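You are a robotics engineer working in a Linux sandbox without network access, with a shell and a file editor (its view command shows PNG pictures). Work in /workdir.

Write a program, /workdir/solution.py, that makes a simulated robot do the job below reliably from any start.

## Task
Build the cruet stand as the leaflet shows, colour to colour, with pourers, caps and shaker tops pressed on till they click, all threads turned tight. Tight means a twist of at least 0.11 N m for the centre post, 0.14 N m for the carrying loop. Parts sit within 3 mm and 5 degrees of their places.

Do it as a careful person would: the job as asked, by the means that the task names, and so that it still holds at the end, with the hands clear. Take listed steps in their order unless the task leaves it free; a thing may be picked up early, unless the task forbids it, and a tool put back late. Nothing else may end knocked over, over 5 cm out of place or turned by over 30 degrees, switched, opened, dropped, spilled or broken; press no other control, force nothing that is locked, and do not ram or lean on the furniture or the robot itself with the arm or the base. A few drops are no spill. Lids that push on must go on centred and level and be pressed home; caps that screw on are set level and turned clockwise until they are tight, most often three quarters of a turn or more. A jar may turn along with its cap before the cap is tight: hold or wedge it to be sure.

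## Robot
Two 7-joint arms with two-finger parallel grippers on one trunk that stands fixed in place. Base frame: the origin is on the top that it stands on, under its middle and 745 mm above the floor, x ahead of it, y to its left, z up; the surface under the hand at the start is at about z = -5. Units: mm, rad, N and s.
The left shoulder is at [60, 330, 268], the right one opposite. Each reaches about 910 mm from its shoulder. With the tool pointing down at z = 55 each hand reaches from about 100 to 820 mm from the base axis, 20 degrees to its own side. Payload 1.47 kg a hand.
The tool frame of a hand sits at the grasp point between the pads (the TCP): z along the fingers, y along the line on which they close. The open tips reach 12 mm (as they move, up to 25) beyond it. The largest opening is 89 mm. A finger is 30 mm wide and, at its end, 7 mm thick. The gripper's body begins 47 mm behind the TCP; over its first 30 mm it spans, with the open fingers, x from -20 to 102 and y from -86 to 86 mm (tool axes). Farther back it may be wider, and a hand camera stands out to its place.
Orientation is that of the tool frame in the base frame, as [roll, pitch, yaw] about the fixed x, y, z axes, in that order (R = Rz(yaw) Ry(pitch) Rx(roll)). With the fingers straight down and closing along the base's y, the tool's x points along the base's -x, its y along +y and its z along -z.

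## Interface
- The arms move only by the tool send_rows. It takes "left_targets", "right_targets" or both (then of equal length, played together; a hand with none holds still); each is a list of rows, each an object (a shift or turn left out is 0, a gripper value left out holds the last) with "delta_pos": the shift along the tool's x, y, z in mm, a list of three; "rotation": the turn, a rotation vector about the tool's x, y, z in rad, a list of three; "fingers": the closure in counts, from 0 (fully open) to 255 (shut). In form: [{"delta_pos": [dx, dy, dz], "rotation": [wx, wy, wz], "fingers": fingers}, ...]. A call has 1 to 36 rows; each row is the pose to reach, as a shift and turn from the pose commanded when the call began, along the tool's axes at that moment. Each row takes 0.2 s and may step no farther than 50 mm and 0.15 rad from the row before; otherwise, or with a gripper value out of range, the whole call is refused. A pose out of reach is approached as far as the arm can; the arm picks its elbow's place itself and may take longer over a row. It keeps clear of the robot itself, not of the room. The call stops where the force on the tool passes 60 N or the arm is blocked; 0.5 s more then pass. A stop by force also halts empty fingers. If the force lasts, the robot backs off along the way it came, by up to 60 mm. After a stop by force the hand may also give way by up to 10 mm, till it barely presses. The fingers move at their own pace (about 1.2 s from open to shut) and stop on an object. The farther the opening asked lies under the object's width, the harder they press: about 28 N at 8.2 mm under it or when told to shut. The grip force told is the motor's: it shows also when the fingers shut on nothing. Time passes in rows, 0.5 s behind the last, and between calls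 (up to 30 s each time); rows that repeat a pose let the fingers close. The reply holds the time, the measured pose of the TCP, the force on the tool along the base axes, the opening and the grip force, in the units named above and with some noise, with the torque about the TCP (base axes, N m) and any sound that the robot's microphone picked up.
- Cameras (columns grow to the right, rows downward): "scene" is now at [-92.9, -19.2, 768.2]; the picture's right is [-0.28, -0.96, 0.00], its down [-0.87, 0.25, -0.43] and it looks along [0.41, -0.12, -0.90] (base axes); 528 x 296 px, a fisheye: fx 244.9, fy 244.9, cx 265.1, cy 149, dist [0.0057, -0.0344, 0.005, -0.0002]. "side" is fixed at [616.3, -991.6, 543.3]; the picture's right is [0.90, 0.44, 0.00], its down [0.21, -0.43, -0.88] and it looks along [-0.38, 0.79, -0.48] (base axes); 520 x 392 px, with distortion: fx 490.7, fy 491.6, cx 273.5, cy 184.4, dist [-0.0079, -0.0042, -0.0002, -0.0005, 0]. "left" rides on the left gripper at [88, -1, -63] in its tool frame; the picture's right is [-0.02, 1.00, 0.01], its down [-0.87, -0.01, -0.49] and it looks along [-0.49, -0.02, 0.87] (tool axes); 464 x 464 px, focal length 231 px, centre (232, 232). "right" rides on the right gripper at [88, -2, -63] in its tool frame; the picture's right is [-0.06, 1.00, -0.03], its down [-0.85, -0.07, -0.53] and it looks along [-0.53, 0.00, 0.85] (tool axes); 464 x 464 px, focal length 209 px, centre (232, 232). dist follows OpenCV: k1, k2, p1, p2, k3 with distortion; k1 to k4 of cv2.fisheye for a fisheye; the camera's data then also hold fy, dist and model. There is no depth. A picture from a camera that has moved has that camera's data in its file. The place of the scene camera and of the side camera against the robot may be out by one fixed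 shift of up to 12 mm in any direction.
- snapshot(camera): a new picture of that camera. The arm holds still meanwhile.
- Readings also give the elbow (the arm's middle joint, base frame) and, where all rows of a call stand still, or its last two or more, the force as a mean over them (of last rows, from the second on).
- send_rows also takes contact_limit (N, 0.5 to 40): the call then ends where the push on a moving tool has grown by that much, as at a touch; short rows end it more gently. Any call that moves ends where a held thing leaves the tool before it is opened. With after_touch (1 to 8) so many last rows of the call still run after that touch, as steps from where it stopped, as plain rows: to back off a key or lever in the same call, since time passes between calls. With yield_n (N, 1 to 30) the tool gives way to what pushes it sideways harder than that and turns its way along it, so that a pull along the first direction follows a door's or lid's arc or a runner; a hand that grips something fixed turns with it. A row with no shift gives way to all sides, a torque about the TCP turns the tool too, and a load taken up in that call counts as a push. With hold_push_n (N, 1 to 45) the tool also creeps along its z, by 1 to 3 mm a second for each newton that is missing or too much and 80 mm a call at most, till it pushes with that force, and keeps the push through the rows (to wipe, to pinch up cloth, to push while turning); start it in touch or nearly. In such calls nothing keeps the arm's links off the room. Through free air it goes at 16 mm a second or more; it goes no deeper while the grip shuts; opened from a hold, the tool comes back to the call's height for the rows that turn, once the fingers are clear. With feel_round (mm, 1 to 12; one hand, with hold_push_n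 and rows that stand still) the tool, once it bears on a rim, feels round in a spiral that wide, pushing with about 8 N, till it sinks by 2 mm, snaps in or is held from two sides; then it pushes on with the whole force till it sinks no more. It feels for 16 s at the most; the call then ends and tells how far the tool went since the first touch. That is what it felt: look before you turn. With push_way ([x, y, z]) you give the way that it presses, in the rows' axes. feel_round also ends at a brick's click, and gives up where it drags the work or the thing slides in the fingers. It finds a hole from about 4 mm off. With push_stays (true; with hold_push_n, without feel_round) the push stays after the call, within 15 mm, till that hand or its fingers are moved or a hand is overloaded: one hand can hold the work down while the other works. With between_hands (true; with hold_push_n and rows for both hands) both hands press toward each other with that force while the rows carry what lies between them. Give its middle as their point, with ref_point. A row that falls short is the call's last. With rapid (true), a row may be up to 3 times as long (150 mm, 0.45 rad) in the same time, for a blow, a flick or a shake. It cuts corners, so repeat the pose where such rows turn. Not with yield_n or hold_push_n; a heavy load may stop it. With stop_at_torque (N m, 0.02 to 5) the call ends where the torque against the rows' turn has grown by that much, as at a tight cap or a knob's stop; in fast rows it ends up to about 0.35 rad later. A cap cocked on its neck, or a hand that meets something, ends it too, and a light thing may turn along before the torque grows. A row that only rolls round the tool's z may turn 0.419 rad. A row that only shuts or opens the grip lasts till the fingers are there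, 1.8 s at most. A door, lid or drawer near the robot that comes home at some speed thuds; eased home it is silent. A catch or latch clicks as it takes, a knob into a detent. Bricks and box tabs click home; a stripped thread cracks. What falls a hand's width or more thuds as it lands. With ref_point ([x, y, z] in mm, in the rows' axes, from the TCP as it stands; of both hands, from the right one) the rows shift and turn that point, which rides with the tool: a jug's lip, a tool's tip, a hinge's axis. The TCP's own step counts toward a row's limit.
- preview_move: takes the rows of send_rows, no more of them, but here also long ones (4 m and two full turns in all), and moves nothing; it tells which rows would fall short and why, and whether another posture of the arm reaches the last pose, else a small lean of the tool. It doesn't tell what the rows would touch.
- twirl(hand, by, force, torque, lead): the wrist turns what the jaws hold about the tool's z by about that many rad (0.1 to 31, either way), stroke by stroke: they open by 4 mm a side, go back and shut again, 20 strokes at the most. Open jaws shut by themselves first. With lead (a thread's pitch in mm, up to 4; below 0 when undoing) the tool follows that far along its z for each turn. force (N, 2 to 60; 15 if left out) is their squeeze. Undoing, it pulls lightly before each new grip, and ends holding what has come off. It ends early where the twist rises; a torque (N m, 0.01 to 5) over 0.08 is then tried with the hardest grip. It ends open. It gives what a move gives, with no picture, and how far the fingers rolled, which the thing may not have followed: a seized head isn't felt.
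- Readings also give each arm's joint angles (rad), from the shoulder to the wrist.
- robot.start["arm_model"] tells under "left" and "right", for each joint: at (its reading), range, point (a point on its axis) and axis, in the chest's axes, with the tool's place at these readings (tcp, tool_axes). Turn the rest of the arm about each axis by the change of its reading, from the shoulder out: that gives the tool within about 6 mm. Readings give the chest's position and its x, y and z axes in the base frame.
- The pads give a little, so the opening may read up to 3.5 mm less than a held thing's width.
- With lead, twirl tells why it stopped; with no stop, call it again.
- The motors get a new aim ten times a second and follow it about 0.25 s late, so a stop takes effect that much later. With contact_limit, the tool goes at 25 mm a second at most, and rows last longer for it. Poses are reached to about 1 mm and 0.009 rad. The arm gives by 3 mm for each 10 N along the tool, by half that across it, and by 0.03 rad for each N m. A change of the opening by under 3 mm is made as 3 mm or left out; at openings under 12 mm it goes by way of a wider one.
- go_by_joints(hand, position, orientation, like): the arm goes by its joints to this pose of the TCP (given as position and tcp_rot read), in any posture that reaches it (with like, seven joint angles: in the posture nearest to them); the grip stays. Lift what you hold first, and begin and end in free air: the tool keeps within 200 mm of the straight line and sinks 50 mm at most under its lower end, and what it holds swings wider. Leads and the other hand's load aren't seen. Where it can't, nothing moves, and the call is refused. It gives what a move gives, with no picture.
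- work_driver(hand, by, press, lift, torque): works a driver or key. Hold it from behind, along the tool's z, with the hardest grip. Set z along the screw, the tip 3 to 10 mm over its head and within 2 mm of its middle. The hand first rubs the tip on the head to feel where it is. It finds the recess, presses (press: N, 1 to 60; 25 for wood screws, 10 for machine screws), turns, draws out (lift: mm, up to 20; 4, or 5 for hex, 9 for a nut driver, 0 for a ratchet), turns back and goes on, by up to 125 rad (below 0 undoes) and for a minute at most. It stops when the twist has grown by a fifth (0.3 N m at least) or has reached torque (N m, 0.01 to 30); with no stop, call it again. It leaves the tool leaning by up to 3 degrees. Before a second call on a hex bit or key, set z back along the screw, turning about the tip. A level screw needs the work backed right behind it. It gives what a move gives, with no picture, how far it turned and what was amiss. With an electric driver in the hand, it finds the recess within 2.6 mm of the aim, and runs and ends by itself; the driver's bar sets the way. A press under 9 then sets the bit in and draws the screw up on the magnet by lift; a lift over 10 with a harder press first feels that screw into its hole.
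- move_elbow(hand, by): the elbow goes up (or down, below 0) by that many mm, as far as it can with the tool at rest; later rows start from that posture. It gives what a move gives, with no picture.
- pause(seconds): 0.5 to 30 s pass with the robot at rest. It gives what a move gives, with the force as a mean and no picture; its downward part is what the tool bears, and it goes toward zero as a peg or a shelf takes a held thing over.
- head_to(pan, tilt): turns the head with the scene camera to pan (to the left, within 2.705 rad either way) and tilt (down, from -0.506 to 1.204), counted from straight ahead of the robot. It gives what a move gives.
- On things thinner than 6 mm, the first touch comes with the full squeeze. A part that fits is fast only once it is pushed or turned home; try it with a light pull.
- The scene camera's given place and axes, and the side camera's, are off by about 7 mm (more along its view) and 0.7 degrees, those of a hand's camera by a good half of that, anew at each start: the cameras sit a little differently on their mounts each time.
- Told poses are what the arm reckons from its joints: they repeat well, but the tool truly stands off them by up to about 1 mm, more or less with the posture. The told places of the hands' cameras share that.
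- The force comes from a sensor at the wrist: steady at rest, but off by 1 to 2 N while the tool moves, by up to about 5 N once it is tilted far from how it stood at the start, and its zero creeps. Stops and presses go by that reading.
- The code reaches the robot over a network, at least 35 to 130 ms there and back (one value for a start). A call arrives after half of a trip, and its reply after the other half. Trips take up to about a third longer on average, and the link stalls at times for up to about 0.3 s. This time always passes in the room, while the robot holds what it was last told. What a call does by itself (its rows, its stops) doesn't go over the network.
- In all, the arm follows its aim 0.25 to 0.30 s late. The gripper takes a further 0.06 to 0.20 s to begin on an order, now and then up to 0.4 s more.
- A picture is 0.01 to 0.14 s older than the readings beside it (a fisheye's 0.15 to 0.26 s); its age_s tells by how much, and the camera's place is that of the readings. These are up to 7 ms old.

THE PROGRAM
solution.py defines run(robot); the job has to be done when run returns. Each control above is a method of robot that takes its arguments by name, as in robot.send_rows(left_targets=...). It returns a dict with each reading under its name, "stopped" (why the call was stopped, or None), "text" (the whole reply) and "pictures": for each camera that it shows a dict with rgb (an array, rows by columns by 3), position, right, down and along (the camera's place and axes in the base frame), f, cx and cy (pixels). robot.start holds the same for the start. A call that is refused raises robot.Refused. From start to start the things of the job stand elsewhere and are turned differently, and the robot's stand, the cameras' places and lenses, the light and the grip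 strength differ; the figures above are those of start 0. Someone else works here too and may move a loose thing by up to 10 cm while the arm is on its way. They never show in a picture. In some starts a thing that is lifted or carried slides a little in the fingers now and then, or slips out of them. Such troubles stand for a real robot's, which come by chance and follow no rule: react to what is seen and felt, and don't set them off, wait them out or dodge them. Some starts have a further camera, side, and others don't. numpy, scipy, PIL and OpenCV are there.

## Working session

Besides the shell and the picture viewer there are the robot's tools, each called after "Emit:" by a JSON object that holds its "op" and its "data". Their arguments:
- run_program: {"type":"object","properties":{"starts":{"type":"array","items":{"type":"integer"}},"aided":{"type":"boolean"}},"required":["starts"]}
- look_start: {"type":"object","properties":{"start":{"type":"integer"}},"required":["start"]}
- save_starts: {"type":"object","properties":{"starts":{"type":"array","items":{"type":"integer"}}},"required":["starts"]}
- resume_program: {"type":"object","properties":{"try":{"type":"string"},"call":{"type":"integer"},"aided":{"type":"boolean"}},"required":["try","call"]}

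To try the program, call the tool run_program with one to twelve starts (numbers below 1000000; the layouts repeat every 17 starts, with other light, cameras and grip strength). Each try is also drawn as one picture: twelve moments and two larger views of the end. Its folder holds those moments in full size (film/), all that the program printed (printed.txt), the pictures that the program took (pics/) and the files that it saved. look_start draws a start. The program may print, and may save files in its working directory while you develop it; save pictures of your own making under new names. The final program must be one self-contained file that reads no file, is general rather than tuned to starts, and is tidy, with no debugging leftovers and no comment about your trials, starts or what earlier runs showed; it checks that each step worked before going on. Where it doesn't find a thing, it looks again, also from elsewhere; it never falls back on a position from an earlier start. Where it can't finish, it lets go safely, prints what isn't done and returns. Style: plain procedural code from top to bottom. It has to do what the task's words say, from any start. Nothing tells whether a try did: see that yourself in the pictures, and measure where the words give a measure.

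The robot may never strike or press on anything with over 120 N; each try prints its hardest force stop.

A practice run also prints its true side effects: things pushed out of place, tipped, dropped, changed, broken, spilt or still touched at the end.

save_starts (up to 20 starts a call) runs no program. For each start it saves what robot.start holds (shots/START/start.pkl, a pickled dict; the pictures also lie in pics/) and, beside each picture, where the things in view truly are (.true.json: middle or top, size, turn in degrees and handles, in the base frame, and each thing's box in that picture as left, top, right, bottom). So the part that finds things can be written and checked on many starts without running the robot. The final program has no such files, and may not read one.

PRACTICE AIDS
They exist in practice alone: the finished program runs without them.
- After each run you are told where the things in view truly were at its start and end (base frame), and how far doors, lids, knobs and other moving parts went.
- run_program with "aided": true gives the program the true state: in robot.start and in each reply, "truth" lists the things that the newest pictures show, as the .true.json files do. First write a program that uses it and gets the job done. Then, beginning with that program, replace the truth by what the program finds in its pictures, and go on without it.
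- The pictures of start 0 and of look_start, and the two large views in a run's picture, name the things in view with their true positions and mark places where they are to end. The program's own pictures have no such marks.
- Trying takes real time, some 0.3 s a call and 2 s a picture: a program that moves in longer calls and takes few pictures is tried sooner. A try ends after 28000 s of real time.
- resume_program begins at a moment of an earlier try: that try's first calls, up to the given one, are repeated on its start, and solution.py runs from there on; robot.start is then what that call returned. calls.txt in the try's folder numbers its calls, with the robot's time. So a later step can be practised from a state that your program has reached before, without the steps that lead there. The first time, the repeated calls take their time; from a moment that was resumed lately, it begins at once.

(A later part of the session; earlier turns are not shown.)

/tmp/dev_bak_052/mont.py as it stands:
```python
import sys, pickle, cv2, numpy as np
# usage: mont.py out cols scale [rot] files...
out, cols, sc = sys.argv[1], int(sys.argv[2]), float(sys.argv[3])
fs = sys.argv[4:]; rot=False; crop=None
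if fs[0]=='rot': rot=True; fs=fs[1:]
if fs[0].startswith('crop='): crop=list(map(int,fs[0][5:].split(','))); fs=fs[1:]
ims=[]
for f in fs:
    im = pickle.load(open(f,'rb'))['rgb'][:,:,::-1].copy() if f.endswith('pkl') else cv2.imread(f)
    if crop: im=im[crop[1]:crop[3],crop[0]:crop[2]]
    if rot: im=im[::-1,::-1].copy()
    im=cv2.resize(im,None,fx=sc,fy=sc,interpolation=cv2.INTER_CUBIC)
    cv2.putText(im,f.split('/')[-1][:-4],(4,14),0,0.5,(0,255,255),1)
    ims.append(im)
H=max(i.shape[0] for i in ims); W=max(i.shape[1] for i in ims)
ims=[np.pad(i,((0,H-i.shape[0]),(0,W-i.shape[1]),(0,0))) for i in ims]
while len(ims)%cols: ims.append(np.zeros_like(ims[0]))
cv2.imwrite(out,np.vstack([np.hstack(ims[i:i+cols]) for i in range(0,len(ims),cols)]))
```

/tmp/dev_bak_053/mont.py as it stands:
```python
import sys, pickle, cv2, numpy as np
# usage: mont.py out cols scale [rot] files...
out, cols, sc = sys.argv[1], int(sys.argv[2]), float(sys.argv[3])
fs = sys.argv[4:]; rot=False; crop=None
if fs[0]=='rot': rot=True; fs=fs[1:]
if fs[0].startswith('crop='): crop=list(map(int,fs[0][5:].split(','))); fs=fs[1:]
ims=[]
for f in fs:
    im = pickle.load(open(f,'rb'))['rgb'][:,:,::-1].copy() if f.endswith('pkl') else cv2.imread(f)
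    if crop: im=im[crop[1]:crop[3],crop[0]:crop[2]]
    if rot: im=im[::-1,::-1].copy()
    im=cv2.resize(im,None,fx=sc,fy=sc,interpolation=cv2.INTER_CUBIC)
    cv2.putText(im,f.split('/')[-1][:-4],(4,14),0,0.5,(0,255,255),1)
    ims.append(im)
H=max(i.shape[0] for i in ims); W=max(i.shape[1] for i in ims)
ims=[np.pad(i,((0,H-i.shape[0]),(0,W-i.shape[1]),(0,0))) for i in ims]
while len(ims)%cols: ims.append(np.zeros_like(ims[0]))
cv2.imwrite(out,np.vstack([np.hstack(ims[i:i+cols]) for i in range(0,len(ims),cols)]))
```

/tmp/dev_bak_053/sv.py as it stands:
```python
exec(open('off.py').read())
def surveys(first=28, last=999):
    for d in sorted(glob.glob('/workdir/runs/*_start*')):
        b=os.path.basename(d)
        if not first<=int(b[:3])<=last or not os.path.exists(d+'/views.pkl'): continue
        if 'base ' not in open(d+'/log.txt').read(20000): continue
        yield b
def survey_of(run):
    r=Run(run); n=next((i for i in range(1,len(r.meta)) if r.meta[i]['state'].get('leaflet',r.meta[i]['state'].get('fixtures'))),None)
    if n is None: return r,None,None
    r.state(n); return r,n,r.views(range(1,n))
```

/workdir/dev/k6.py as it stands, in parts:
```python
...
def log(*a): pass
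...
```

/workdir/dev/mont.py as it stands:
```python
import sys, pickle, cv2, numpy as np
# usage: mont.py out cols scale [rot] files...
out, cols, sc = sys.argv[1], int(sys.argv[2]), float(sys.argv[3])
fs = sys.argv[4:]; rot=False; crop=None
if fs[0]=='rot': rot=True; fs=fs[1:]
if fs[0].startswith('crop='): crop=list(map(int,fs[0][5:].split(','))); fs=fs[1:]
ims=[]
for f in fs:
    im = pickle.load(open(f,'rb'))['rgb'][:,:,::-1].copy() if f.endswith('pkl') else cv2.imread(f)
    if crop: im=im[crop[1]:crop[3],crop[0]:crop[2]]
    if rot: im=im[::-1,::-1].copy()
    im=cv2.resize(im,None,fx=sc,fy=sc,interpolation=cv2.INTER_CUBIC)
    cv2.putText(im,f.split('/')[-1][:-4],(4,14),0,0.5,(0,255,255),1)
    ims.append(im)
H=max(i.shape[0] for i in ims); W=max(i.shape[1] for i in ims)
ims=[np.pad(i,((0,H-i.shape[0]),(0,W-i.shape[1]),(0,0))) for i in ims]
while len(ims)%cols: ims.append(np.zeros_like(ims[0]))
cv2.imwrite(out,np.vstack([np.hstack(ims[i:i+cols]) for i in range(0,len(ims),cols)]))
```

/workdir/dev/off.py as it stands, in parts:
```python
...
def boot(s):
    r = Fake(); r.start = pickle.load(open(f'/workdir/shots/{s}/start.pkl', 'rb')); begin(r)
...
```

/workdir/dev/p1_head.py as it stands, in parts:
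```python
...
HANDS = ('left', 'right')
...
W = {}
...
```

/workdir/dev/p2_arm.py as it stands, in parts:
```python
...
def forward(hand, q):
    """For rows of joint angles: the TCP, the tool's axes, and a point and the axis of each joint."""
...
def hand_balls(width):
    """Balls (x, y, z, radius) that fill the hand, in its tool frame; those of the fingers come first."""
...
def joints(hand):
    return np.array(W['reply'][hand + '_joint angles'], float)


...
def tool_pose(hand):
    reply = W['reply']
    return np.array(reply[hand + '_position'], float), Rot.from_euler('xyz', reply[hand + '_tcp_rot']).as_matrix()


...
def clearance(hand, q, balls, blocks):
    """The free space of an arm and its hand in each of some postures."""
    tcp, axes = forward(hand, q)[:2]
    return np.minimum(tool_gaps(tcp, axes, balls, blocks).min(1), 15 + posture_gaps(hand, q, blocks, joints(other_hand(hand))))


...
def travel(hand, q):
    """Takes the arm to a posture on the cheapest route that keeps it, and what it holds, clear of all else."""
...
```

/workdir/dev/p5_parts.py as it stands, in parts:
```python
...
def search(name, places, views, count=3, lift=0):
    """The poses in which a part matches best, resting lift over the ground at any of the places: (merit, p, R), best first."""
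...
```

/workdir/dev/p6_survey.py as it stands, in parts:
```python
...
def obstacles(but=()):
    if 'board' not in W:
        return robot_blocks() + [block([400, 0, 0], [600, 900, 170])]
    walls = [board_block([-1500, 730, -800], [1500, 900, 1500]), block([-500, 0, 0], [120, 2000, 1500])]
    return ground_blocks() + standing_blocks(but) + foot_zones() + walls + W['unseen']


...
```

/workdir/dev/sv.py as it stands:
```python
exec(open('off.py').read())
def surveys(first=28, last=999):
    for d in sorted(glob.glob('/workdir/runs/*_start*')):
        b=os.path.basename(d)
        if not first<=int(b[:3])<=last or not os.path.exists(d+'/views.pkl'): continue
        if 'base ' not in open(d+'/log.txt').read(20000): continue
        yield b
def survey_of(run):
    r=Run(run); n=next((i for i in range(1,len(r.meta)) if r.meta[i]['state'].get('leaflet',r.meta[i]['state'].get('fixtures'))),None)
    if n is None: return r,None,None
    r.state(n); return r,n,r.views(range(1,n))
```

```bash
cd /workdir; for d in runs/055*; do echo $d; ls -la $d | tail -n +4; done | head -60; tail -5 runs/055_start203/printed.txt; tail -3 runs/055_start203/log.txt
```

```text
runs/055_start203
drwxr-xr-x   2 agent agent   40960 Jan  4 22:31 .link
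-rw-r--r--   1 agent agent  104470 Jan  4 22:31 log.txt
drwxr-xr-x   2 agent agent   20480 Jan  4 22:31 pics
-rw-r--r--   1 agent agent       0 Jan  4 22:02 printed.txt
-rw-r--r--   1 agent agent  102158 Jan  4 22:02 solution.py
-rw-r--r--   1 agent agent 2127002 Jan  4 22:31 views.pkl
runs/055_start208
drwxr-xr-x   2 agent agent   49152 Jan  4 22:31 .link
-rw-r--r--   1 agent agent  114475 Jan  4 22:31 log.txt
drwxr-xr-x   2 agent agent   20480 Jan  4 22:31 pics
-rw-r--r--   1 agent agent       0 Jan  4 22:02 printed.txt
-rw-r--r--   1 agent agent  102158 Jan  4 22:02 solution.py
-rw-r--r--   1 agent agent 1579903 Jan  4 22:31 views.pkl
runs/055_start220
drwxr-xr-x   2 agent agent   40960 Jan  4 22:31 .link
-rw-r--r--   1 agent agent  117035 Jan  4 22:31 log.txt
drwxr-xr-x   2 agent agent   16384 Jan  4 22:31 pics
-rw-r--r--   1 agent agent       0 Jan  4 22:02 printed.txt
-rw-r--r--   1 agent agent  102158 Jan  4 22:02 solution.py
-rw-r--r--   1 agent agent 1378094 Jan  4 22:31 views.pkl
runs/055_start225
drwxr-xr-x   2 agent agent   40960 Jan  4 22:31 .link
-rw-r--r--   1 agent agent  112333 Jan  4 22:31 log.txt
drwxr-xr-x   2 agent agent   16384 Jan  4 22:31 pics
-rw-r--r--   1 agent agent       0 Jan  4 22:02 printed.txt
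-rw-r--r--   1 agent agent  102158 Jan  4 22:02 solution.py
-rw-r--r--   1 agent agent 1438514 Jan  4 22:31 views.pkl
runs/055_start237
drwxr-xr-x   2 agent agent   40960 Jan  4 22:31 .link
-rw-r--r--   1 agent agent  107049 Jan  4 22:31 log.txt
drwxr-xr-x   2 agent agent   20480 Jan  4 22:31 pics
-rw-r--r--   1 agent agent       0 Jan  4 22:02 printed.txt
-rw-r--r--   1 agent agent  102158 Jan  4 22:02 solution.py
-rw-r--r--   1 agent agent 1770761 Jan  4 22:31 views.pkl
runs/055_start254
drwxr-xr-x   2 agent agent   40960 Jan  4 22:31 .link
-rw-r--r--   1 agent agent  106340 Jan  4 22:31 log.txt
drwxr-xr-x   2 agent agent   20480 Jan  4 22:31 pics
-rw-r--r--   1 agent agent       0 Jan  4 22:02 printed.txt
-rw-r--r--   1 agent agent  102158 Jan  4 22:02 solution.py
-rw-r--r--   1 agent agent 1979474 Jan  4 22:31 views.pkl
runs/055_start271
drwxr-xr-x   2 agent agent   40960 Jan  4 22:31 .link
-rw-r--r--   1 agent agent  104730 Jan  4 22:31 log.txt
drwxr-xr-x   2 agent agent   20480 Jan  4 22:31 pics
-rw-r--r--   1 agent agent       0 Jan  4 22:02 printed.txt
-rw-r--r--   1 agent agent  102158 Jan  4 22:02 solution.py
-rw-r--r--   1 agent agent 1992166 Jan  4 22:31 views.pkl
runs/055_start288
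drwxr-xr-x   2 agent agent   36864 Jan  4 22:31 .link
-rw-r--r--   1 agent agent  105047 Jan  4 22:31 log.txt
drwxr-xr-x   2 agent agent   20480 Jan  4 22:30 pics
-rw-r--r--   1 agent agent       0 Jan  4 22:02 printed.txt
-rw-r--r--   1 agent agent  102158 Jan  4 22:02 solution.py
-rw-r--r--   1 agent agent 1600360 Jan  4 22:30 views.pkl
[1453.9 1704]    end -1 0.33 3.16
[1453.9 1704] measured yellow cap 0.0 0.67 0.0 [186.25  95.52  15.05] [ 0.82  0.57 -0.  ] [-1.56  1.73 -0.4 ] [239, 240, 241]
[1453.9 1705] grip yellow cap ('right', -45, 0.0, 1.5, 3.1, 4.1) [ 0.93  0.85  0.19  1.36  0.2   1.65 -2.71]
```

```bash
cd /workdir/dev; ./ls2 055_start203 055_start220 055_start237 055_start254 055_start271 055_start288 055_start208 055_start225; for d in ../runs/055*; do echo $d; grep -a "== " $d/log.txt | tail -1;  grep -a "\] cloth" $d/log.txt | cut -c1-250; done
```

```text
# 055_start203
334 loop 0: M0.63 <R,-68,0.0,1.6,3.0,4.3> S0.56 H-0.5/0.51 H-0.5/0.55 {stud 8.5} p6 TQ t.14 t.15 t.24 t.29 I0.47 [-0.67 0.56 -0.41]
599 green shaker 0: M0.56 <R,-20,0.0,0.0,0.4,1.3> S0.55
640 green shaker 1: M0.54 <L,-30,0.0,0.3,0.6,7.5> S0.49 H-1.5/0.36 H0.0/0.43 p-1 I0.51 [0.48 0.76 -0.39]
730 yellow cruet 0: M0.46 <L,-20,0.0,0.0,0.4,2.8> S0.5 H0.5/0.49 NOROUTE H0.0/0.5 p0 I0.5 [1.19 -0.46 -0.17]
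874 black pourer 0: M0.04 A A A A M0.04 A M0.08 A M0.05 A M0.22 A A A REFUSED REFUSED NOROUTE M0.1 A A A M0.17 A REFUSED M0.16 A M0.12
1239 black pourer 0: A A A A M0.03 A M0.05 A A M0.2 A A A REFUSED REFUSED REFUSED M0.11 A A M0.29 A M0.15 A M0.16 A REFUSED M0.15
1436 yellow cap 0: M0.67
# 055_start220
116 post 0: M0.54 <R,0,0.0,0.0,0.6,1.2> S0.46 H-1.5/0.47 H-2.5/0.55 p3 TQ t.04 t.05 t.07 t.06 t.09 t.08 t.13 t.04 t.11 t.14 t.14 t.17 t.08 t.06 I0.46 [0.19 0.06 0.21]
258 post 1: TQ t.13 t.21 t.17 I0.52 [0.1 -0.1 0.52]
645 green shaker 0: M0.53 <R,-20,0.0,0.0,0.7,1.5> S0.53
688 green shaker 1: M0.5 <L,-30,0.0,0.3,0.7,7.1> S0.55 H-0.5/0.4 H-1.5/0.44 p-1 I0.5 [-0.77 0. -0.65]
898 black pourer 0: M0.39 <R,-45,-1.6,1.9,13.5,18.0> S0.32 REFUSED REFUSED REFUSED REFUSED REFUSED
947 black pourer 1: M0.53 <R,-100,1.6,4.3,11.3,12.4> S0.53
989 black pourer 2: M0.43 <R,-45,0.0,0.0,3.4,4.4> S0.52 H-1.5/0.42 H0.0/0.45 p1 PRESS *snap I0.53 [1.52 0.05 -0.43]
1130 blue pourer 0: M0.53 <R,75,0.0,2.5,5.0,7.7> S0.56 H0.5/0.44 H-1.5/0.4 p13 p12 p13 p13 p12 p11 p13 p9 p13 p13 p0 *snap I0.55 [1.36 0.35 -0.92]
1284 black cap 0: M0.56 <R,-113,0.0,5.7,8.0,10.1> S0.65
1322 black cap 1: M0.62 <L,-45,0.0,0.6,1.8,3.4> S0.59 H-2.0/0.58 H-0.5/0.56 p0 *snap
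# 055_start237
333 loop 0: M0.66 <R,-68,0.0,1.5,3.4,4.5> S0.57 H-1.0/0.49 H0.0/0.53 {stud 7.2} p6 TQ t.12 t.15 t.16 t.18 t.21 t.24 I0.41 [-0.21 0.23 -0.39]
661 green shaker 0: M0.62 <R,-20,0.0,0.0,0.4,0.9> S0.54
703 green shaker 1: M0.55 <L,-30,0.0,0.3,0.7,6.2> S0.49 H0.5/0.47 H1.5/0.44 p-1 I0.53 [0.9 -0.58 -1.95]
753 black cruet 0: M0.56 <R,-20,0.0,0.0,0.2,0.7> S0.49 H0.0/0.49 H1.0/0.47 p5 p6 p6 p6 p5 p6 I0.49 [-0.41 0.4 0.8 ]
967 black pourer 0: NOROUTE NOROUTE NOROUTE M0.27 A M0.06 A M0.17 A A M0.02 A A A A A A REFUSED REFUSED NOROUTE M0.12 A M0.2 A A M0.23 A M0.06 A M0.12
1378 black pourer 0: A A A A A A A
# 055_start254
350 loop 0: M0.63 <R,-68,0.0,1.5,3.4,4.7> S0.58 H-1.5/0.5 H0.5/0.48 {stud 7.2} p6 TQ t.09 t.12 t.14 t.18 t.22 t.28 I0.55 [-0.38 -0.05 -0.03]
616 green shaker 0: M0.56 <R,-20,0.0,0.0,0.4,1.3> S0.52
659 green shaker 1: M0.54 <L,-30,0.0,0.3,0.6,6.6> S0.54 H-0.5/0.38 H0.5/0.45 p-1 I0.5 [0.4 -0.04 -1.63]
750 yellow cruet 0: M0.5 <L,-20,0.0,0.0,0.2,2.7> S0.51 H1.0/0.63 NOROUTE H0.5/0.54 p1 I0.47 [0.4 -0.01 0.61]
894 black pourer 0: M0.04 A A A A M0.17 A A M0.21 A M0.16 A A A REFUSED REFUSED NOROUTE M0.13 A A A M0.11 A A
1237 black pourer 0: A A A A M0.09 A M0.07 A A M0.22 A A A REFUSED REFUSED NOROUTE M0.1 A A A M0.12 A A M0.12
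1492 blue cap 0:
# 055_start271
247 plate 0: M0.7 <L,0,0.0,1.3,1.8,3.9> S0.68 H2.5/0.11 STOP(the held thing left the tool) {clings plate -0.0 0.04}
273 plate 1: M0.72 <L,0,0.0,0.0,0.7,3.2> S0.66 H2.5/0.4 H2.5/0.37 p-3 I0.63 [0.6 -0.51 -1.01]
353 loop 0: M0.66 <R,-68,0.0,1.6,3.5,4.7> S0.6 H-1.0/0.58 H1.0/0.56 {stud 7.8} p6 TQ t.07 t.07 t.22 t.25 I0.51 [-0.5 -0.2 -0.25]
615 green shaker 0: M0.52 <R,-20,0.0,0.0,0.5,1.2> S0.58
657 green shaker 1: M0.56 <L,-30,0.0,0.3,0.6,6.4> S0.57 H-0.5/0.62 H0.0/0.51 p-2 I0.48 [1.14 0.69 -1.23]
873 black pourer 0: M0.14 A M0.07 A M0.11 A M0.15 A A M0.16 A A REFUSED M0.18 A M0.16 A A NOROUTE NOROUTE NOROUTE NOROUTE NOROUTE NOROUTE M0.23 A NOROUTE NOROUTE NOROUTE NOROUTE NOROUTE NOROUTE NOROUTE NOROUTE NOROUTE NOROUTE M0.3 A A M0.25 A A M0.14
1180 blue pourer 0: M0.61 <R,75,0.0,2.6,5.2,7.8> S0.59 H-2.0/0.52 H1.5/0.47 p12 p1 *snap I0.69 [0.06 -0.38 -0.94]
1270 black pourer 0: A A A A M0.15 A A M0.07 A M0.09 A M0.18 A M0.08 A NOROUTE NOROUTE NOROUTE NOROUTE NOROUTE NOROUTE NOROUTE NOROUTE
# 055_start288
334 loop 0: M0.62 <R,-68,0.0,1.5,3.4,4.6> S0.56 H-0.5/0.55 H0.0/0.4 {stud 7.9} p7 TQ t.08 t.12 t.13 t.15 t.18 t.23 t.29 I0.38 [-0.91 0.45 0.1 ]
593 green shaker 0: M0.56 <R,-20,0.0,0.0,0.4,1.3> S0.54
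634 green shaker 1: M0.51 <L,-30,0.0,0.3,0.6,7.1> S0.48 H-2.0/0.32
675 green shaker 2: M0.52 <L,-30,0.0,0.3,0.6,7.1> S0.48 H-0.5/0.58 H0.0/0.48 p-2 I0.48 [0.26 -0.2 -0.98]
763 yellow cruet 0: M0.46 <L,-20,0.0,0.0,0.2,2.6> S0.53 H1.0/0.58 NOROUTE H1.0/0.46 p1 I0.48 [0.24 -1.02 -0.17]
905 black pourer 0: M0.4 REFUSED
930 black pourer 1: M0.38 <R,-100,1.6,5.5,13.0,13.8> S0.36 *thud STOP(the held thing left the tool)
974 black pourer 2: A A A A A A A M0.18 A A A REFUSED REFUSED REFUSED M0.06 A A A M0.27 A M0.13 A M0.17
1230 blue pourer 0: M0.51 <R,75,0.0,2.6,5.1,7.5> S0.54 H-0.5/0.49 H0.5/0.58 p13 p2 PRESS *snap I0.57 [1.94 1.66 0.16]
1307 red pourer 0: M0.45 <R,-45,0.0,0.0,3.1,4.1> S0.43 H2.0/0.31 H0.5/0.43 p2 PRESS
# 055_start208
115 post 0: M0.51 <R,0,0.0,0.0,0.3,0.6> S0.5 H-0.5/0.46 H-1.5/0.51 p3 TQ t.1 t.11 t.1 t.1 t.11 t.1 t.17 t.16 t.21 t.16 t.18 t.16 t.13 t.16 I0.42 [0.02 -0.01 -0.77]
341 loop 0: M0.69 <R,-60,0.0,0.0,1.1,2.1> S0.58 H0.5/0.47 H1.0/0.69 {stud 7.2} p6 TQ t.1 t.12 t.16 t.17 t.21 t.28 I0.4 [-0.16 0.08 -0.89]
593 green shaker 0: M0.61 <L,-30,0.0,0.3,1.4,6.0> S0.59 H0.0/0.43 REFUSED REFUSED REFUSED REFUSED REFUSED
654 green shaker 1: M0.5 <L,-20,0.0,0.0,0.3,3.7> S0.56 H-1.5/0.45 H-1.0/0.54 p-1 I0.52 [-0.6 -0.86 -1.1 ]
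1236 blue cap 0: M0.68 <R,90,0.0,4.1,7.4,10.2> S0.08
1263 blue cap 1: M0.03 A M0.76 <R,-35,0.0,0.9,4.6,5.5> S0.79 H-0.5/0.71 H1.5/0.51 p1 *snap I0.67 [0.14 0.48 -0.4 ]
1330 red cap 0: REFUSED REFUSED NOROUTE NOROUTE NOROUTE M0.68 <L,-45,0.0,4.6,6.7,8.0> S0.77 H2.0/0.67 H-0.5/0.78 p1 {clings cap 0.19 0.34}
# 055_start225
 STOP(the arm was blocked; the com)
338 loop 0: M0.64 <R,-60,0.0,0.0,1.8,2.7> S0.62 H-3.0/0.53 H-1.5/0.52 {stud 6.0} p6 p5 TQ t.1 t.13 t.15 t.2 t.24 t.3 I0.37 [-0.2 0.07 -0.21]
1295 red cap 0: NOROUTE M0.75 <L,60,0.0,3.8,9.9,12.0> S0.73 H-1.0/0.7 H1.0/0.64
../runs/055_start203
[1436.6 1691] == yellow cap 0
[62.0 72] cloth [ -58. -570.   41.] [ -34. -586.   35.] [ -90. -562.   28.] [  -6. -602.   25.]
[72.8 83] cloth [ -38. -558.   41.] [  18. -522.   39.] [  38. -538.   34.] [ -70. -562.   30.] [ -14. -538.   30.] [  46. -582.   28.] [ -94. -566.   26.] [  -6. -586.   20.]
../runs/055_start208
[1330.2 1622] == red cap 0
[58.3 64] cloth [  10. -558.   60.] [ -10. -570.   57.] [ -46. -574.   43.] [ -74. -570.   36.] [  30. -510.   29.] [  62. -598.   14.]
[70.7 77] cloth [  14. -554.   58.] [ -10. -562.   55.] [ -42. -566.   44.] [  26. -510.   34.] [ -74. -566.   34.]
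../runs/055_start220
[1322.1 1670] == black cap 1
[61.1 61] cloth [ -54. -570.   43.] [ -26. -590.   34.] [ -86. -566.   32.] [  42. -554.   32.] [   2. -594.   28.] [  26. -522.   26.] [ -30. -534.   21.] [  -6. -518.   17.]
[71.2 71] cloth [  18. -554.   61.] [ -14. -566.   56.] [ -46. -570.   44.] [ -74. -570.   38.]
../runs/055_start225
[1295.9 1644] == red cap 0
[68.9 76] cloth [  10. -558.   60.] [ -14. -566.   57.] [ -50. -570.   43.] [ -78. -566.   36.] [  26. -510.   30.] [  58. -590.   23.]
[83.1 90] cloth [  14. -554.   58.] [ -10. -562.   55.] [ -34. -566.   52.] [ -70. -566.   38.] [  30. -498.   22.]
../runs/055_start237
[1378.6 1655] == black pourer 0
[66.7 76] cloth [ -50. -570.   43.] [  22. -522.   34.] [ -82. -570.   34.] [ -26. -590.   34.] [  38. -542.   32.] [ -22. -534.   22.]
[78.0 88] cloth [  14. -554.   59.] [ -26. -562.   48.] [ -54. -570.   42.] [ -82. -570.   34.] [  50. -594.   26.] [  22. -498.   23.]
../runs/055_start254
[1492.5 1727] == blue cap 0
[66.3 67] cloth [ -50. -570.   43.] [ -82. -566.   32.] [ -26. -590.   32.] [ -26. -530.   18.]
[78.2 79] cloth [  18. -550.   58.] [ -10. -558.   49.] [ -42. -558.   39.] [ -74. -562.   29.] [  54. -602.   14.]
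../runs/055_start271
[1270.2 1570] == black pourer 0
[63.3 64] cloth [ -50. -570.   43.] [ -82. -566.   32.] [ -26. -590.   32.] [  26. -518.   31.] [  42. -538.   26.] [ -26. -534.   22.] [   2. -602.   22.] [  50. -562.   21.] [  -6. -522.   20.]
[74.0 76] cloth [   6. -550.   51.] [  22. -530.   46.] [ -26. -554.   42.] [ -54. -562.   36.] [ -90. -566.   28.]
../runs/055_start288
[1307.9 1647] == red pourer 0
[62.4 63] cloth [ -50. -570.   44.] [ -18. -590.   34.] [ -82. -570.   34.] [  30. -582.   30.] [  10. -594.   29.] [ -26. -530.   20.] [  -6. -514.   14.]
[72.2 73] cloth [  14. -554.   60.] [ -18. -558.   48.] [ -50. -566.   40.] [ -78. -566.   33.] [  26. -498.   23.] [  58. -598.   20.]
```

```bash
cd /workdir/runs; grep -a -n "blocked" -B8 -A4 055_start225/log.txt | cut -c1-330 | head -40; echo; for s in 203 220 237 254 271 288 208; do echo "# $s"; grep -a "refused" 055_start$s/log.txt | cut -c1-420 | awk 'NR%3==1' | head -4; done
```

```text
1:[2.0 1]    . left [350.7 365.7 367. ] e [-0.37 -0.9  -0.52] F [ 0.6 -0.6  0.1] T [ 0.11  0.08 -0.05] w 88.8 0.1 the left wrist leant on something, up to 36 N stopped (left hand): the arm was blocked; the commanded pose is now the measured one
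2-[3.7 2]    . right [ 339.6 -330.2  450.3] e [-0.06 -0.36  0.3 ] F [ 0.   0.2 -0.1] T [-0.04  0.    0.  ] w 88.8 0.0
3-[8.7 6]    . left [339.6 330.4 450.4] e [-0.02  0.26  0.4 ] F [-0.2 -0.3  0. ] T [ 0.05 -0.01  0.  ] w 88.8 0.1
4-[8.7 7]    snap 1 left
5-[13.5 10]    . right [ 339.5 -330.   450.5] e [-0.15 -0.07  0.5 ] F [ 0.   0.1 -0.3] T [-0.01  0.    0.  ] w 88.8 0.0

# 203
[1007.5 1237] refused right [ 1.92 -0.91  0.81  2.51  0.13  1.9   2.33] [ 1.03 -0.82 -0.11  2.52 -0.08  1.79 -0.13] it found no way there; nothing moved
[1357.7 1602] refused right [ 1.93 -0.92  0.8   2.52  0.12  1.9   2.33] [ 1.03 -0.82 -0.12  2.53 -0.08  1.79 -0.13] it found no way there; nothing moved
[1432.9 1684] refused right [-2.11 -0.64 -1.43  2.88 -0.41  1.16 -2.42] [-1.66 -0.34 -0.56  2.83 -0.19  1.38  0.09] it found no way there; nothing moved
# 220
[934.3 1200] refused right [ 0.29 -0.21 -0.21  2.43  0.91  0.14 -0.24] [-0.43 -0.86 -0.48  2.92  1.86 -0.47 -1.98] it found no way there; nothing moved
[934.3 1202] refused right [ 0.03 -0.5  -0.32  2.71  1.28 -0.05 -0.91] [-0.43 -0.86 -0.48  2.92  1.86 -0.47 -1.98] it found no way there; nothing moved
# 237
[1120.8 1366] refused right [ 1.93 -0.92  0.8   2.51  0.12  1.9   2.33] [ 1.04 -0.82 -0.13  2.52 -0.08  1.79 -0.13] it found no way there; nothing moved
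# 254
[1022.4 1243] refused right [ 1.93 -0.92  0.8   2.52  0.12  1.9   2.33] [ 1.04 -0.82 -0.12  2.53 -0.08  1.79 -0.13] it found no way there; nothing moved
[1366.2 1587] refused right [ 1.45 -0.85  0.86  2.45  0.19  1.94  2.45] [ 1.   -1.06 -0.04  2.32 -0.03  2.23 -0.12] it found no way there; nothing moved
# 271
[990.9 1239] refused right [-2.53 -0.4  -0.58  2.87 -0.12  1.37  0.22] [-0.91 -0.66 -1.51  2.77 -0.69  1.39 -2.71] it found no way there; nothing moved
# 288
[930.4 1219] refused right [-0.91 -0.69 -0.49  3.08  1.16  0.13 -1.75] [-1.14 -0.34 -0.16  2.84  0.47  0.42  1.95] it found no way there; nothing moved
[1084.8 1373] refused right [ 2.01 -0.39  0.54  2.88  0.08  1.36 -0.22] [ 2.01 -0.62  0.51  2.78  0.09  1.65 -0.32] it found no way there; nothing moved
# 208
[617.4 847] refused left [ 1.16  0.89  0.25  0.81 -0.33  1.96 -0.26] [0.57 0.81 0.4  1.37 0.49 0.5  1.97] it found no way there; nothing moved
[630.0 860] refused left [ 1.14  0.95  0.25  0.71 -0.26  2.02 -0.12] [0.58 0.81 0.37 1.35 0.52 0.51 1.95] it found no way there; nothing moved
[1335.8 1627] refused left [ 0.56 -0.67  1.09  2.96  0.63  1.04  2.54] [ 0.88 -0.22  0.28  2.83  0.13  1.29  0.  ] it found no way there; nothing moved
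```

```bash
cd /workdir/runs; head -12 055_start225/log.txt | cut -c1-300; ls 055_start225/.link | head; ls 055_start225/pics | head -8; head -5 053_start225/calls.txt | cut -c1-400; ls ../shots | tr '\n' ' '
```

```text
[2.0 1]    . left [350.7 365.7 367. ] e [-0.37 -0.9  -0.52] F [ 0.6 -0.6  0.1] T [ 0.11  0.08 -0.05] w 88.8 0.1 the left wrist leant on something, up to 36 N stopped (left hand): the arm was blocked; the commanded pose is now the measured one
[3.7 2]    . right [ 339.6 -330.2  450.3] e [-0.06 -0.36  0.3 ] F [ 0.   0.2 -0.1] T [-0.04  0.    0.  ] w 88.8 0.0
[8.7 6]    . left [339.6 330.4 450.4] e [-0.02  0.26  0.4 ] F [-0.2 -0.3  0. ] T [ 0.05 -0.01  0.  ] w 88.8 0.1
[8.7 7]    snap 1 left
[13.5 10]    . right [ 339.5 -330.   450.5] e [-0.15 -0.07  0.5 ] F [ 0.   0.1 -0.3] T [-0.01  0.    0.  ] w 88.8 0.0
[13.5 10]    snap 2 right
[13.5 11] base 3.51 [ 316. -156.   18.]
[13.5 11] calibrated [ 312.97 -159.95   18.67] -0.96 0.74 [0. 0. 0. 0. 0. 0.] [-0.16 -0.57  1.65  0.73  0.98  0.76]
[15.8 12]    . right [ 302.6 -468.7  449.4] e [-0.02  0.35 -0.6 ] F [ 0.2  0.3 -0.2] T [-0.04  0.03  0.  ] w 88.8 0.1
[20.6 16]    . left [ 324.3 -139.9  188.3] e [-0.38 -0.24 -0.62] F [ 0.4  0.  -0.6] T [0.01 0.08 0.  ] w 88.8 0.1
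[20.6 17]    snap 3 left
[23.3 19]    . left [ 333.4 -172.1  189.1] e [ 0.14 -0.44  0.18] F [-0.2  0.3 -0.2] T [-0.04 -0.01  0.  ] w 88.8 0.1
answer0
answer1
answer10
answer100
answer101
answer102
answer103
answer104
answer105
answer106
000_left.json
000_left.png
000_right.json
000_right.png
000_scene.json
000_scene.png
000_side.json
000_side.png
1 1.7 s go_by_joints
2 6.5 s go_by_joints
3 6.6 s snapshot
4 8.6 s go_by_joints
5 25.9 s send_rows
0 1 10 11 12 13 14 15 16 17 18 19 2 20 21 22 225 23 24 25 26 27 28 29 30 300 301 302 303 304 305 306 307 308 309 31 310 311 312 313 314 315 316 317 318 32 33 34 37 4 5 51 6 7 8 9 
```

Emit:
{"op": "save_starts", "data": {"starts": [225]}}

```text
shots/225: start.pkl, pics/000_scene.true.json, pics/000_right.true.json, pics/000_left.true.json, pics/000_side.true.json
```

```bash
cd /workdir/dev; python mont.py /tmp/m.png 2 1.5 ../shots/225/pics/000_side.png ../shots/225/pics/000_scene.png; cat > /tmp/a.py <<'E'
exec(open('off.py').read())
boot(225)
for h in HANDS: print(h, joints(h), tool_pose(h)[0], W['reply'][h+'_elbow'])
q0=joints('left'); q=np.r_[W['park']['left'][:6],-1.5]
print(q)
def fake(hand,qq):
    print('swing',hand,qq)
    way=np.linspace(joints(hand),qq,8); tcp,ax,pts,axes=forward(hand,way)
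    for k in range(8): print('   ',tcp[k],pts[k,3],pts[k,5], clearance(hand,way[k:k+1],hand_balls(89),obstacles()))
    W['reply']=dict(W['reply']); W['reply'][hand+'_joint angles']=qq
    return True
swing_to=fake
print(travel('left',q))
print(forward('right',joints('right'))[2][0])
E
PYTHONPATH=. python /tmp/a.py
```

```text
Traceback (most recent call last):
  File "/tmp/a.py", line 1, in <module>
    exec(open('off.py').read())
    ~~~~^^^^^^^^^^^^^^^^^^^^^^^
  File "<string>", line 5, in <module>
  File "p1_head.py", line 9, in <module>
    import cv2
ModuleNotFoundError: No module named 'cv2'
```

View /tmp/m.png

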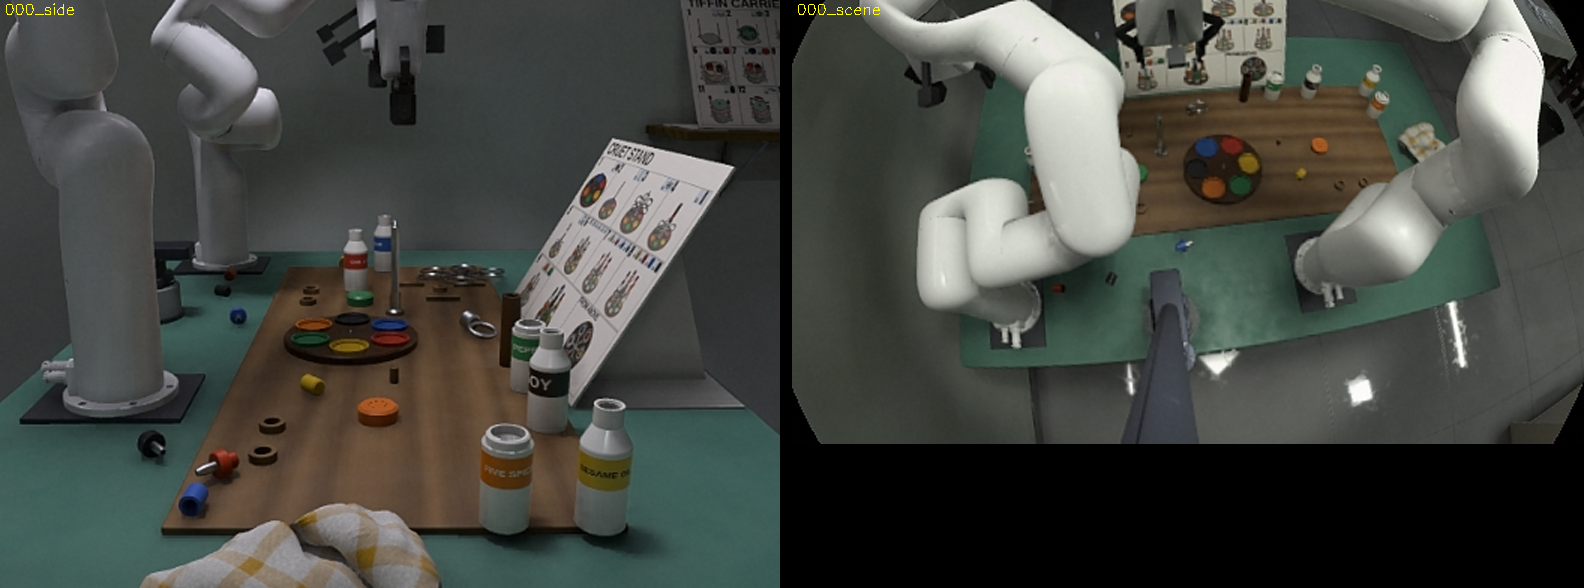

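```bash
cd /workdir/dev; python /tmp/a.py
```

```text
Traceback (most recent call last):
  File "/tmp/a.py", line 1, in <module>
    exec(open('off.py').read())
    ~~~~^^^^^^^^^^^^^^^^^^^^^^^
  File "<string>", line 6, in <module>
ModuleNotFoundError: No module named 'truth'
```

```bash
cd /workdir/dev; python - < /tmp/a.py
```

```text
left [-1.66 -1.38  0.69  2.12  0.84  2.15  2.19] [358.1 293.  346.8] [117.1, 54.2, 362.9]
right [ 0.61 -0.18  0.08  2.02  0.02  1.29 -2.46] [387.6 -56.1 299.4] [58.1, -325.9, 566.1]
[-0.   -0.56 -0.    1.91 -0.    1.8  -1.5 ]
swing left [-1.66 -0.6   0.69  2.12  0.84  2.15  2.19]
    [357.32 293.37 346.77] [116.73  53.77 362.85] [313.29 231.27 593.51] [-17.35]
    [356.54 302.5  353.18] [115.69  66.05 393.49] [310.14 268.18 604.86] [-12.93]
    [355.71 312.29 358.53] [114.35  81.65 422.57] [306.91 306.11 612.02] [-5.88]
    [354.83 322.62 362.75] [112.75 100.39 449.72] [303.62 344.6  614.88] [4.36]
    [353.91 333.34 365.79] [110.91 122.02 474.61] [300.33 383.17 613.42] [18.11]
    [352.97 344.34 367.61] [108.84 146.28 496.92] [297.07 421.34 607.65] [35.41]
    [352.02 355.47 368.19] [106.57 172.88 516.38] [293.89 458.63 597.65] [40.]
    [351.07 366.6  367.52] [104.13 201.46 532.74] [290.82 494.57 583.54] [40.]
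swing left [-0.   -0.56 -0.    1.91 -0.    1.8  -1.5 ]
    [351.07 366.6  367.52] [104.13 201.46 532.74] [290.82 494.57 583.54] [40.]
    [338.65 348.29 374.94] [ 69.24 199.15 535.15] [297.33 456.75 605.6 ] [40.]
    [327.58 336.96 384.28] [ 35.56 205.57 537.29] [296.95 422.77 625.9 ] [40.]
    [319.67 331.3  395.33] [  5.17 220.06 539.16] [291.67 393.9  644.28] [40.]
    [316.3  329.67 407.79] [-20.08 241.46 540.74] [283.68 370.71 660.62] [40.]
    [318.31 330.23 421.31] [-38.7  268.21 542.04] [275.17 353.03 674.86] [40.]
    [326.12 331.05 435.5 ] [-49.64 298.44 543.05] [268.05 339.98 686.92] [40.]
    [339.62 330.14 450.  ] [-52.36 330.1  543.78] [263.77 330.14 696.79] [40.]
True
[[  59.7  -329.9   268.  ]
 [  59.7  -329.9   268.  ]
 [  17.57 -359.15  556.51]
 [  57.37 -326.25  565.7 ]
 [ 328.47 -103.88  545.96]
 [ 328.47 -103.88  545.96]
 [ 387.29  -55.87  448.81]]
```

```bash
cd /workdir/runs; grep -a -l "leant" */log.txt | while read f; do echo $f; grep -a "leant" $f | cut -c1-260 | head -3; done; grep -a " left " 053_start225/log.txt | head -8 | cut -c1-250; ls -la 055_start225/.link | sort -k9 -V | head -8
```

```text
008_start0/log.txt
[13.3 9]    . left [238.7 115.1 323.7] e [18.7 -4.9  3.7] F [0.1 0.3 0. ] T [-0.04  0.01 -0.02] w 88.7 0.1 the left forearm leant on something, up to 95 N hardest press of base, trunk or arm so far: 61 N stopped (left hand): the arm was blocked (forearm on som
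008_start10/log.txt
[12.8 9]    . left [303.7 104.6 326.8] e [ 83.7 -15.4   6.8] F [0.4 0.2 0.2] T [-0.04  0.06 -0.01] w 88.9 0.1 the left forearm leant on something, up to 392 N hardest press of base, trunk or arm so far: 353 N stopped (left hand): the arm was blocked (forearm o
008_start8/log.txt
[13.0 9]    . left [271.3 110.  327.1] e [ 51.3 -10.    7.1] F [ 0.   0.1 -0.1] T [ 0.    0.   -0.01] w 88.8 0.1 the left forearm leant on something, up to 119 N hardest press of base, trunk or arm so far: 71 N stopped (left hand): the arm was blocked (forearm
019_start0/log.txt
[1007.7 211]    . left [215.2 400.5 124.7] e [-0.42  0.26  0.05] F [0.2 0.5 0.6] T [ 0.   -0.01  0.  ] w 88.7 0.0 the left forearm leant on something, up to 7 N
[1008.8 212]    . left [190.5 356.1  83.9] e [0.66 0.51 0.51] F [ 0.  -0.2  0.5] T [ 0.07 -0.03 -0.01] w 88.7 0.1 the left forearm leant on something, up to 7 N
[1039.2 232]    . left [215.6 400.6 125.3] e [-0.23  0.29  0.69] F [ 0.1 -0.5  0.1] T [ 0.06  0.02 -0.04] w 88.7 0.0 the left forearm leant on something, up to 5 N
021_start25/log.txt
[55.2 51]    . left [213.9 246.3 210.9] e [  7.59 -16.73   1.99] F [ 0.   0.  -0.1] T [ 0.01  0.   -0.01] w 88.8 0.1 the left forearm leant on something, up to 41 N hardest press of base, trunk or arm so far: 33 N stopped (left hand): the arm was blocked; the 
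021_start27/log.txt
[116.8 227]    . right [ 616.2 -500.2  113.8] e [ 0.11 -0.12  0.09] F [-0.6 -0.3  0. ] T [ 0.05 -0.05  0.04] w 88.8 0.0 the right wrist leant on something, up to 6 N
[118.1 229]    . right [ 469.  -511.5  184.1] e [-0.02  0.13  0.39] F [-0.5  0.1  0.8] T [ 0.01 -0.08  0.04] w 88.8 0.1 the right wrist leant on something, up to 6 N
025_start41/log.txt
[197.5 251]    . left [312.7  37.8 122.2] e [-1.55  1.31  1.2 ] F [ 0.3 -0.1  0.6] T [0.02 0.04 0.  ] w 29.5 0.1 the left forearm leant on something, up to 11 N
[198.9 253]    . left [314.   37.8 121.8] e [-0.25  1.31  0.8 ] F [ 4.1 -1.5  0.5] T [-0.03 -0.02  0.01] w 12.1 27.9 the left forearm leant on something, up to 9 N
[199.7 254]    . left [313.9  37.8 121.8] e None F [ 4.2 -1.5  0.6] T [ 0.   -0.04  0.  ] w 12.1 27.5 left hand out of reach, approached as far as the arm can: row 1 (row 1: joint 7 at its end (1 is at the shoulder); short by 0.0 mm and 0.157 rad) the left for
031_start105/log.txt
[1254.5 1573]    . left [217.4 426.5  74.5] e [26.53 46.93 19.33] F [ 0.1 -0.3  0.6] T [0.09 0.02 0.03] w 88.8 0.0 the left forearm leant on something, up to 28 N stopped (left hand): the arm was blocked; the commanded pose is now the measured one
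031_start122/log.txt
[1425.3 1850]    . left [178.  384.6  58. ] e [-170.53   27.54 -202.  ] F [-1.3 -0.7  0.5] T [ 0.12 -0.19  0.06] w 88.4 0.1 the left forearm leant on something, up to 46 N hardest press of base, trunk or arm so far: 46 N stopped (left hand): the arm was blocke
[1933.2 2629]    . left [178.5 385.5  57.7] e [-169.85   26.65 -202.3 ] F [-1.2 -0.9  0.6] T [ 0.15 -0.18  0.04] w 88.4 0.0 the left forearm leant on something, up to 35 N hardest press of base, trunk or arm so far: 46 N stopped (left hand): the arm was blocke
[2096.2 2871]    . left [178.6 386.8  57.9] e [-169.63   26.75 -202.1 ] F [-0.6 -0.4  0.3] T [ 0.06 -0.11  0.03] w 88.4 0.1 the left forearm leant on something, up to 41 N hardest press of base, trunk or arm so far: 46 N stopped (left hand): the arm was blocke
033_start122/log.txt
[12.2 17]    . left [289.3 295.1 231.3] e [ -0.7 -34.9   1.3] F [ 0.1  0.4 -1.3] T [-0.01  0.15  0.04] w 88.7 0.1 the left forearm leant on something, up to 106 N hardest press of base, trunk or arm so far: 105 N stopped (left hand): the arm was blocked (forea
[14.0 18]    . left [290.2 294.3 232.1] e [ 0.9 -0.8  0.8] F [ 0.7  0.6 -1.3] T [-0.04  0.22  0.07] w 19.7 0.0 the left forearm leant on something, up to 17 N hardest press of base, trunk or arm so far: 105 N
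[19.8 31]    . left [290.7 296.4 232.4] e [  18.86 -123.17    2.4 ] F [ 0.4  0.7 -1. ] T [-0.05  0.14  0.07] w 88.7 0.1 the left forearm leant on something, up to 26 N hardest press of base, trunk or arm so far: 105 N stopped (left hand): the arm was blocked (
055_start225/log.txt
[2.0 1]    . left [350.7 365.7 367. ] e [-0.37 -0.9  -0.52] F [ 0.6 -0.6  0.1] T [ 0.11  0.08 -0.05] w 88.8 0.1 the left wrist leant on something, up to 36 N stopped (left hand): the arm was blocked; the commanded pose is now the measured one
[0.0 0] no route left [-1.66 -1.38  0.69  2.12  0.84  2.15  2.19] [-0.   -0.56 -0.    1.91 -0.    1.8  -1.5 ]
[1.7 1] no route left [-1.66 -1.38  0.69  2.12  0.84  2.15  2.19] [-0.   -0.56 -0.    1.91 -0.    1.8  -1.5 ]
[8.6 6] no route left [-1.66 -1.38  0.69  2.12  0.84  2.15  2.19] [0.88 0.23 0.13 1.9  0.13 0.95 1.99]
[8.6 7] no route left [-1.66 -1.38  0.69  2.12  0.84  2.15  2.19] [0.62 0.06 0.18 2.02 0.39 1.   1.65]
[8.6 7] no route left [-1.66 -1.38  0.69  2.12  0.84  2.15  2.19] [0.56 0.07 0.09 2.11 0.66 1.   1.32]
[8.6 7] no route left [-1.66 -1.38  0.69  2.12  0.84  2.15  2.19] [ 1.02  0.28  0.09  1.39 -0.13  1.48  1.65]
[8.6 8] no route left [-1.66 -1.38  0.69  2.12  0.84  2.15  2.19] [ 0.64  0.45  0.45  1.6  -0.07  1.21  1.08]
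[8.6 8] no route left [-1.66 -1.38  0.69  2.12  0.84  2.15  2.19] [ 0.32 -0.61  0.1   2.79  1.02  0.91  1.34]
total 6916
-rw-r--r-- 1 agent agent  3229 Jan  1  1970 answer0
-rw-r--r-- 1 agent agent  1967 Jan  1  1970 answer1
-rw-r--r-- 1 agent agent  1627 Jan  1  1970 answer2
-rw-r--r-- 1 agent agent  1617 Jan  1  1970 answer3
-rw-r--r-- 1 agent agent    86 Jan  1  1970 answer4
-rw-r--r-- 1 agent agent  1629 Jan  1  1970 answer5
-rw-r--r-- 1 agent agent    88 Jan  1  1970 answer6
```

```bash
cd /workdir/dev; grep -a -h "calibrated" ../runs/0[3-5]*/log.txt | awk '{print}' | sed 's/\[ */[/g' | python -c "
import sys,re
s=set()
for l in sys.stdin:
    m=re.search(r'calibrated \[(\S+)\s+(\S+)\s+(\S+?) *\] (\S+)',l)
    if m: s.add((round(float(m[2])/10)*10,round(float(m[1])/20)*20,round(float(m[4])/2)*2))
print(sorted(s))"; ls k*.py; grep -l "shots" k*.py w*.py; cat k5.py 2>/dev/null | head -30
```

```text
k1.py
k10.py
k2.py
k3.py
k4.py
k5.py
k6.py
k7.py
k8.py
k9.py
kin.py
k6.py
k7.py
exec(open('sv.py').read())
ims=[]
def hull(places,on_table,rows):
    total,weight=0,0.3
    for rgb,clear,eye in rows:
        rgb=np.float32(rgb); worth=clear*on_table*np.minimum(400**2/((places-eye)**2).sum(-1),2)
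        if (worth>0.5).sum()<300: continue
        red,green,_=np.moveaxis(rgb/np.median(rgb[worth>0.5],0),-1,0)
        total,weight=total+worth*((red>1.1)&(red>1.1*green)),weight+worth
    return total/weight
for f in sorted(glob.glob('/tmp/cl_*.pkl')):
    places,on_table,rows=pickle.load(open(f,'rb'))
    if not rows: os.remove(f); continue
    m=hull(places,on_table,rows)
    im=cv2.applyColorMap(np.uint8(255*m[::-1,::-1]),cv2.COLORMAP_JET); im=cv2.resize(im,None,fx=0.7,fy=0.7); cv2.putText(im,f.split('start')[1][:-4],(90,60),0,0.5,(255,255,255),1); ims.append(im)
tile(ims,'/tmp/m.png',8)Traceback (most recent call last):
  File "<string>", line 6, in <module>
    if m: s.add((round(float(m[2])/10)*10,round(float(m[1])/20)*20,round(float(m[4])/2)*2))
                                                                         ~~~~~^^^^^^
ValueError: could not convert string to float: '[-1.93'
```

```bash
cd /workdir/dev; cat k7.py; cat > /tmp/a.py <<'E'
import glob,re,pickle,numpy as np
out={}
for f in sorted(glob.glob('/workdir/runs/0[2-5]*/log.txt')):
    s=int(f.split('start')[1].split('/')[0].split('_')[0])
    m=re.findall(r'calibrated \[([^\]]*)\] (\S+)',open(f,errors='ignore').read(40000))
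    if m: out[s%17]=(np.array(m[-1][0].split(),float),float(m[-1][1]))
for k in sorted(out): print(k,out[k])
pickle.dump(out,open('/tmp/boards.pkl','wb'))
E
python - < /tmp/a.py
```

```text
exec(open('k6.py').read().split('for f in')[0])
rng=np.random.default_rng(0); n=bad=0
for f in sorted(glob.glob('/workdir/shots/*/start.pkl'),key=lambda f:-int(f.split('/')[-2]))[:22]:
  s=int(f.split('/')[-2])
  for k in range(12):
    boot(s); hand=HANDS[k%2]; p,R=tool_pose(hand); q=joints(hand)[None]
    if k>1:
        sg=rng.choice([-1,1])
        for _ in range(rng.integers(3,25)):
            q2,ok=inverse(hand,p,R,q+[0.12*sg,0,-0.12*sg,0,0,0,0],8)
            if not ok[0]: break
            q=q2
    W['reply']=dict(W['reply']); W['reply'][hand+'_joint angles']=q[0]
    c=clearance(hand,q,hand_balls(89),obstacles())[0]
    if c<-50: continue
    g=np.r_[W['park'][hand][:6],1.5*(-1 if hand=='left' else 1)]
    ok=travel(hand,g) or travel(other_hand(hand),np.r_[W['park'][other_hand(hand)][:6],0]) and travel(hand,g)
    n+=1;bad+=not ok
    if not ok or s==225: print(s,hand,ok,c.round(),q[0],[t for t in W['trail'][hand]][:2])
print(n,bad)Traceback (most recent call last):
  File "<stdin>", line 6, in <module>
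ValueError: could not convert string to float: '[-3.61'
```

```bash
cd /workdir/dev; cat k6.py; sed -i 's/0\[2-5\]\*/0[3-5]*/; s/(\\S+)/(-?\\d\\S*)/' /tmp/a.py; python - < /tmp/a.py; grep -a -m3 calibrated ../runs/030_start69/log.txt
```

```text
exec(open('off.py').read())
def log(*a): pass
def go(self, hand, position, like, orientation):
    rep=dict(W['reply']); rep[hand+'_joint angles']=like; rep[hand+'_position']=position; rep[hand+'_tcp_rot']=orientation; rep['stopped']=None; rep['text']=''
    return rep
Fake.go_by_joints=go; Fake.Refused=KeyError
for f in sorted(glob.glob('/workdir/shots/*/start.pkl'),key=lambda f:int(f.split('/')[-2])):
    s=int(f.split('/')[-2]); boot(s); res=[]
    for hand,inward in zip(HANDS,(-1.5,1.5)):
        q0=joints(hand); c=clearance(hand,q0[None],hand_balls(89),obstacles())[0]
        q=np.r_[W['park'][hand][:6],inward]
        ok=1 if travel(hand,q) else 2 if travel(other_hand(hand),np.r_[W['park'][other_hand(hand)][:6],0]) and travel(hand,q) else 0
        res.append((ok,int(c)))
        if not ok:
            way=np.linspace(q0,q,30); print(clearance(hand,way,hand_balls(89),obstacles()).round())
            tcp,axes,*piv=forward(hand,way); links,radii=arm_balls(*piv); print(gaps(links[:,2:],radii[2:],obstacles())[:10].round()); print(tcp[:12].round())
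    if s>200 or any(r[0]!=1 for r in res): print(s,res, np.array(W['robot'].start['left_joint angles']), np.array(W['robot'].start['right_joint angles']))
0 (array([ 285.09, -157.02,   19.86]), 3.53)
1 (array([306.37, 169.52,  24.82]), 4.47)
2 (array([355.59, 142.22,  20.43]), -7.14)
3 (array([ 328.23, -120.87,   19.93]), 3.44)
4 (array([ 314.99, -157.2 ,   21.  ]), -0.79)
5 (array([348.23, 159.55,  15.21]), -3.84)
6 (array([ 322.4 , -141.23,   18.25]), -0.35)
7 (array([314.32,  37.  ,  18.87]), -2.74)
8 (array([ 269.46, -182.65,   26.13]), 2.35)
9 (array([ 286.08, -146.69,   22.17]), -4.27)
10 (array([ 339.79, -194.58,   20.42]), 3.84)
11 (array([339.  ,  34.26,  19.72]), -6.25)
12 (array([ 333.99, -133.14,   17.54]), 3.6)
13 (array([307.71, 276.71,  15.8 ]), 5.74)
14 (array([ 300.03, -159.38,   19.08]), -0.88)
15 (array([308.63, -80.5 ,  23.87]), -4.31)
16 (array([ 278.25, -171.79,   22.65]), -5.9)
[41.6 37] calibrated [307.25 169.59  23.45] 4.26 0.6 [ 0.92  2.21 -6.49  1.28 -0.57  0.71] [-2.25  0.32  5.68 -1.1  -0.19 -0.53]
[59.3 61] calibrated [307.24 169.55  23.92] [ 1.1   1.22 -6.76  0.31 -0.6  -0.18] [-1.91  0.8   5.04 -1.01 -0.37 -0.97]
[102.2 335] calibrated [307.13 169.54  24.2 ] [ 0.74  1.58 -6.93  0.49 -0.36 -0.15] [-2.32  0.68  4.63 -1.17 -0.12 -0.96]
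```

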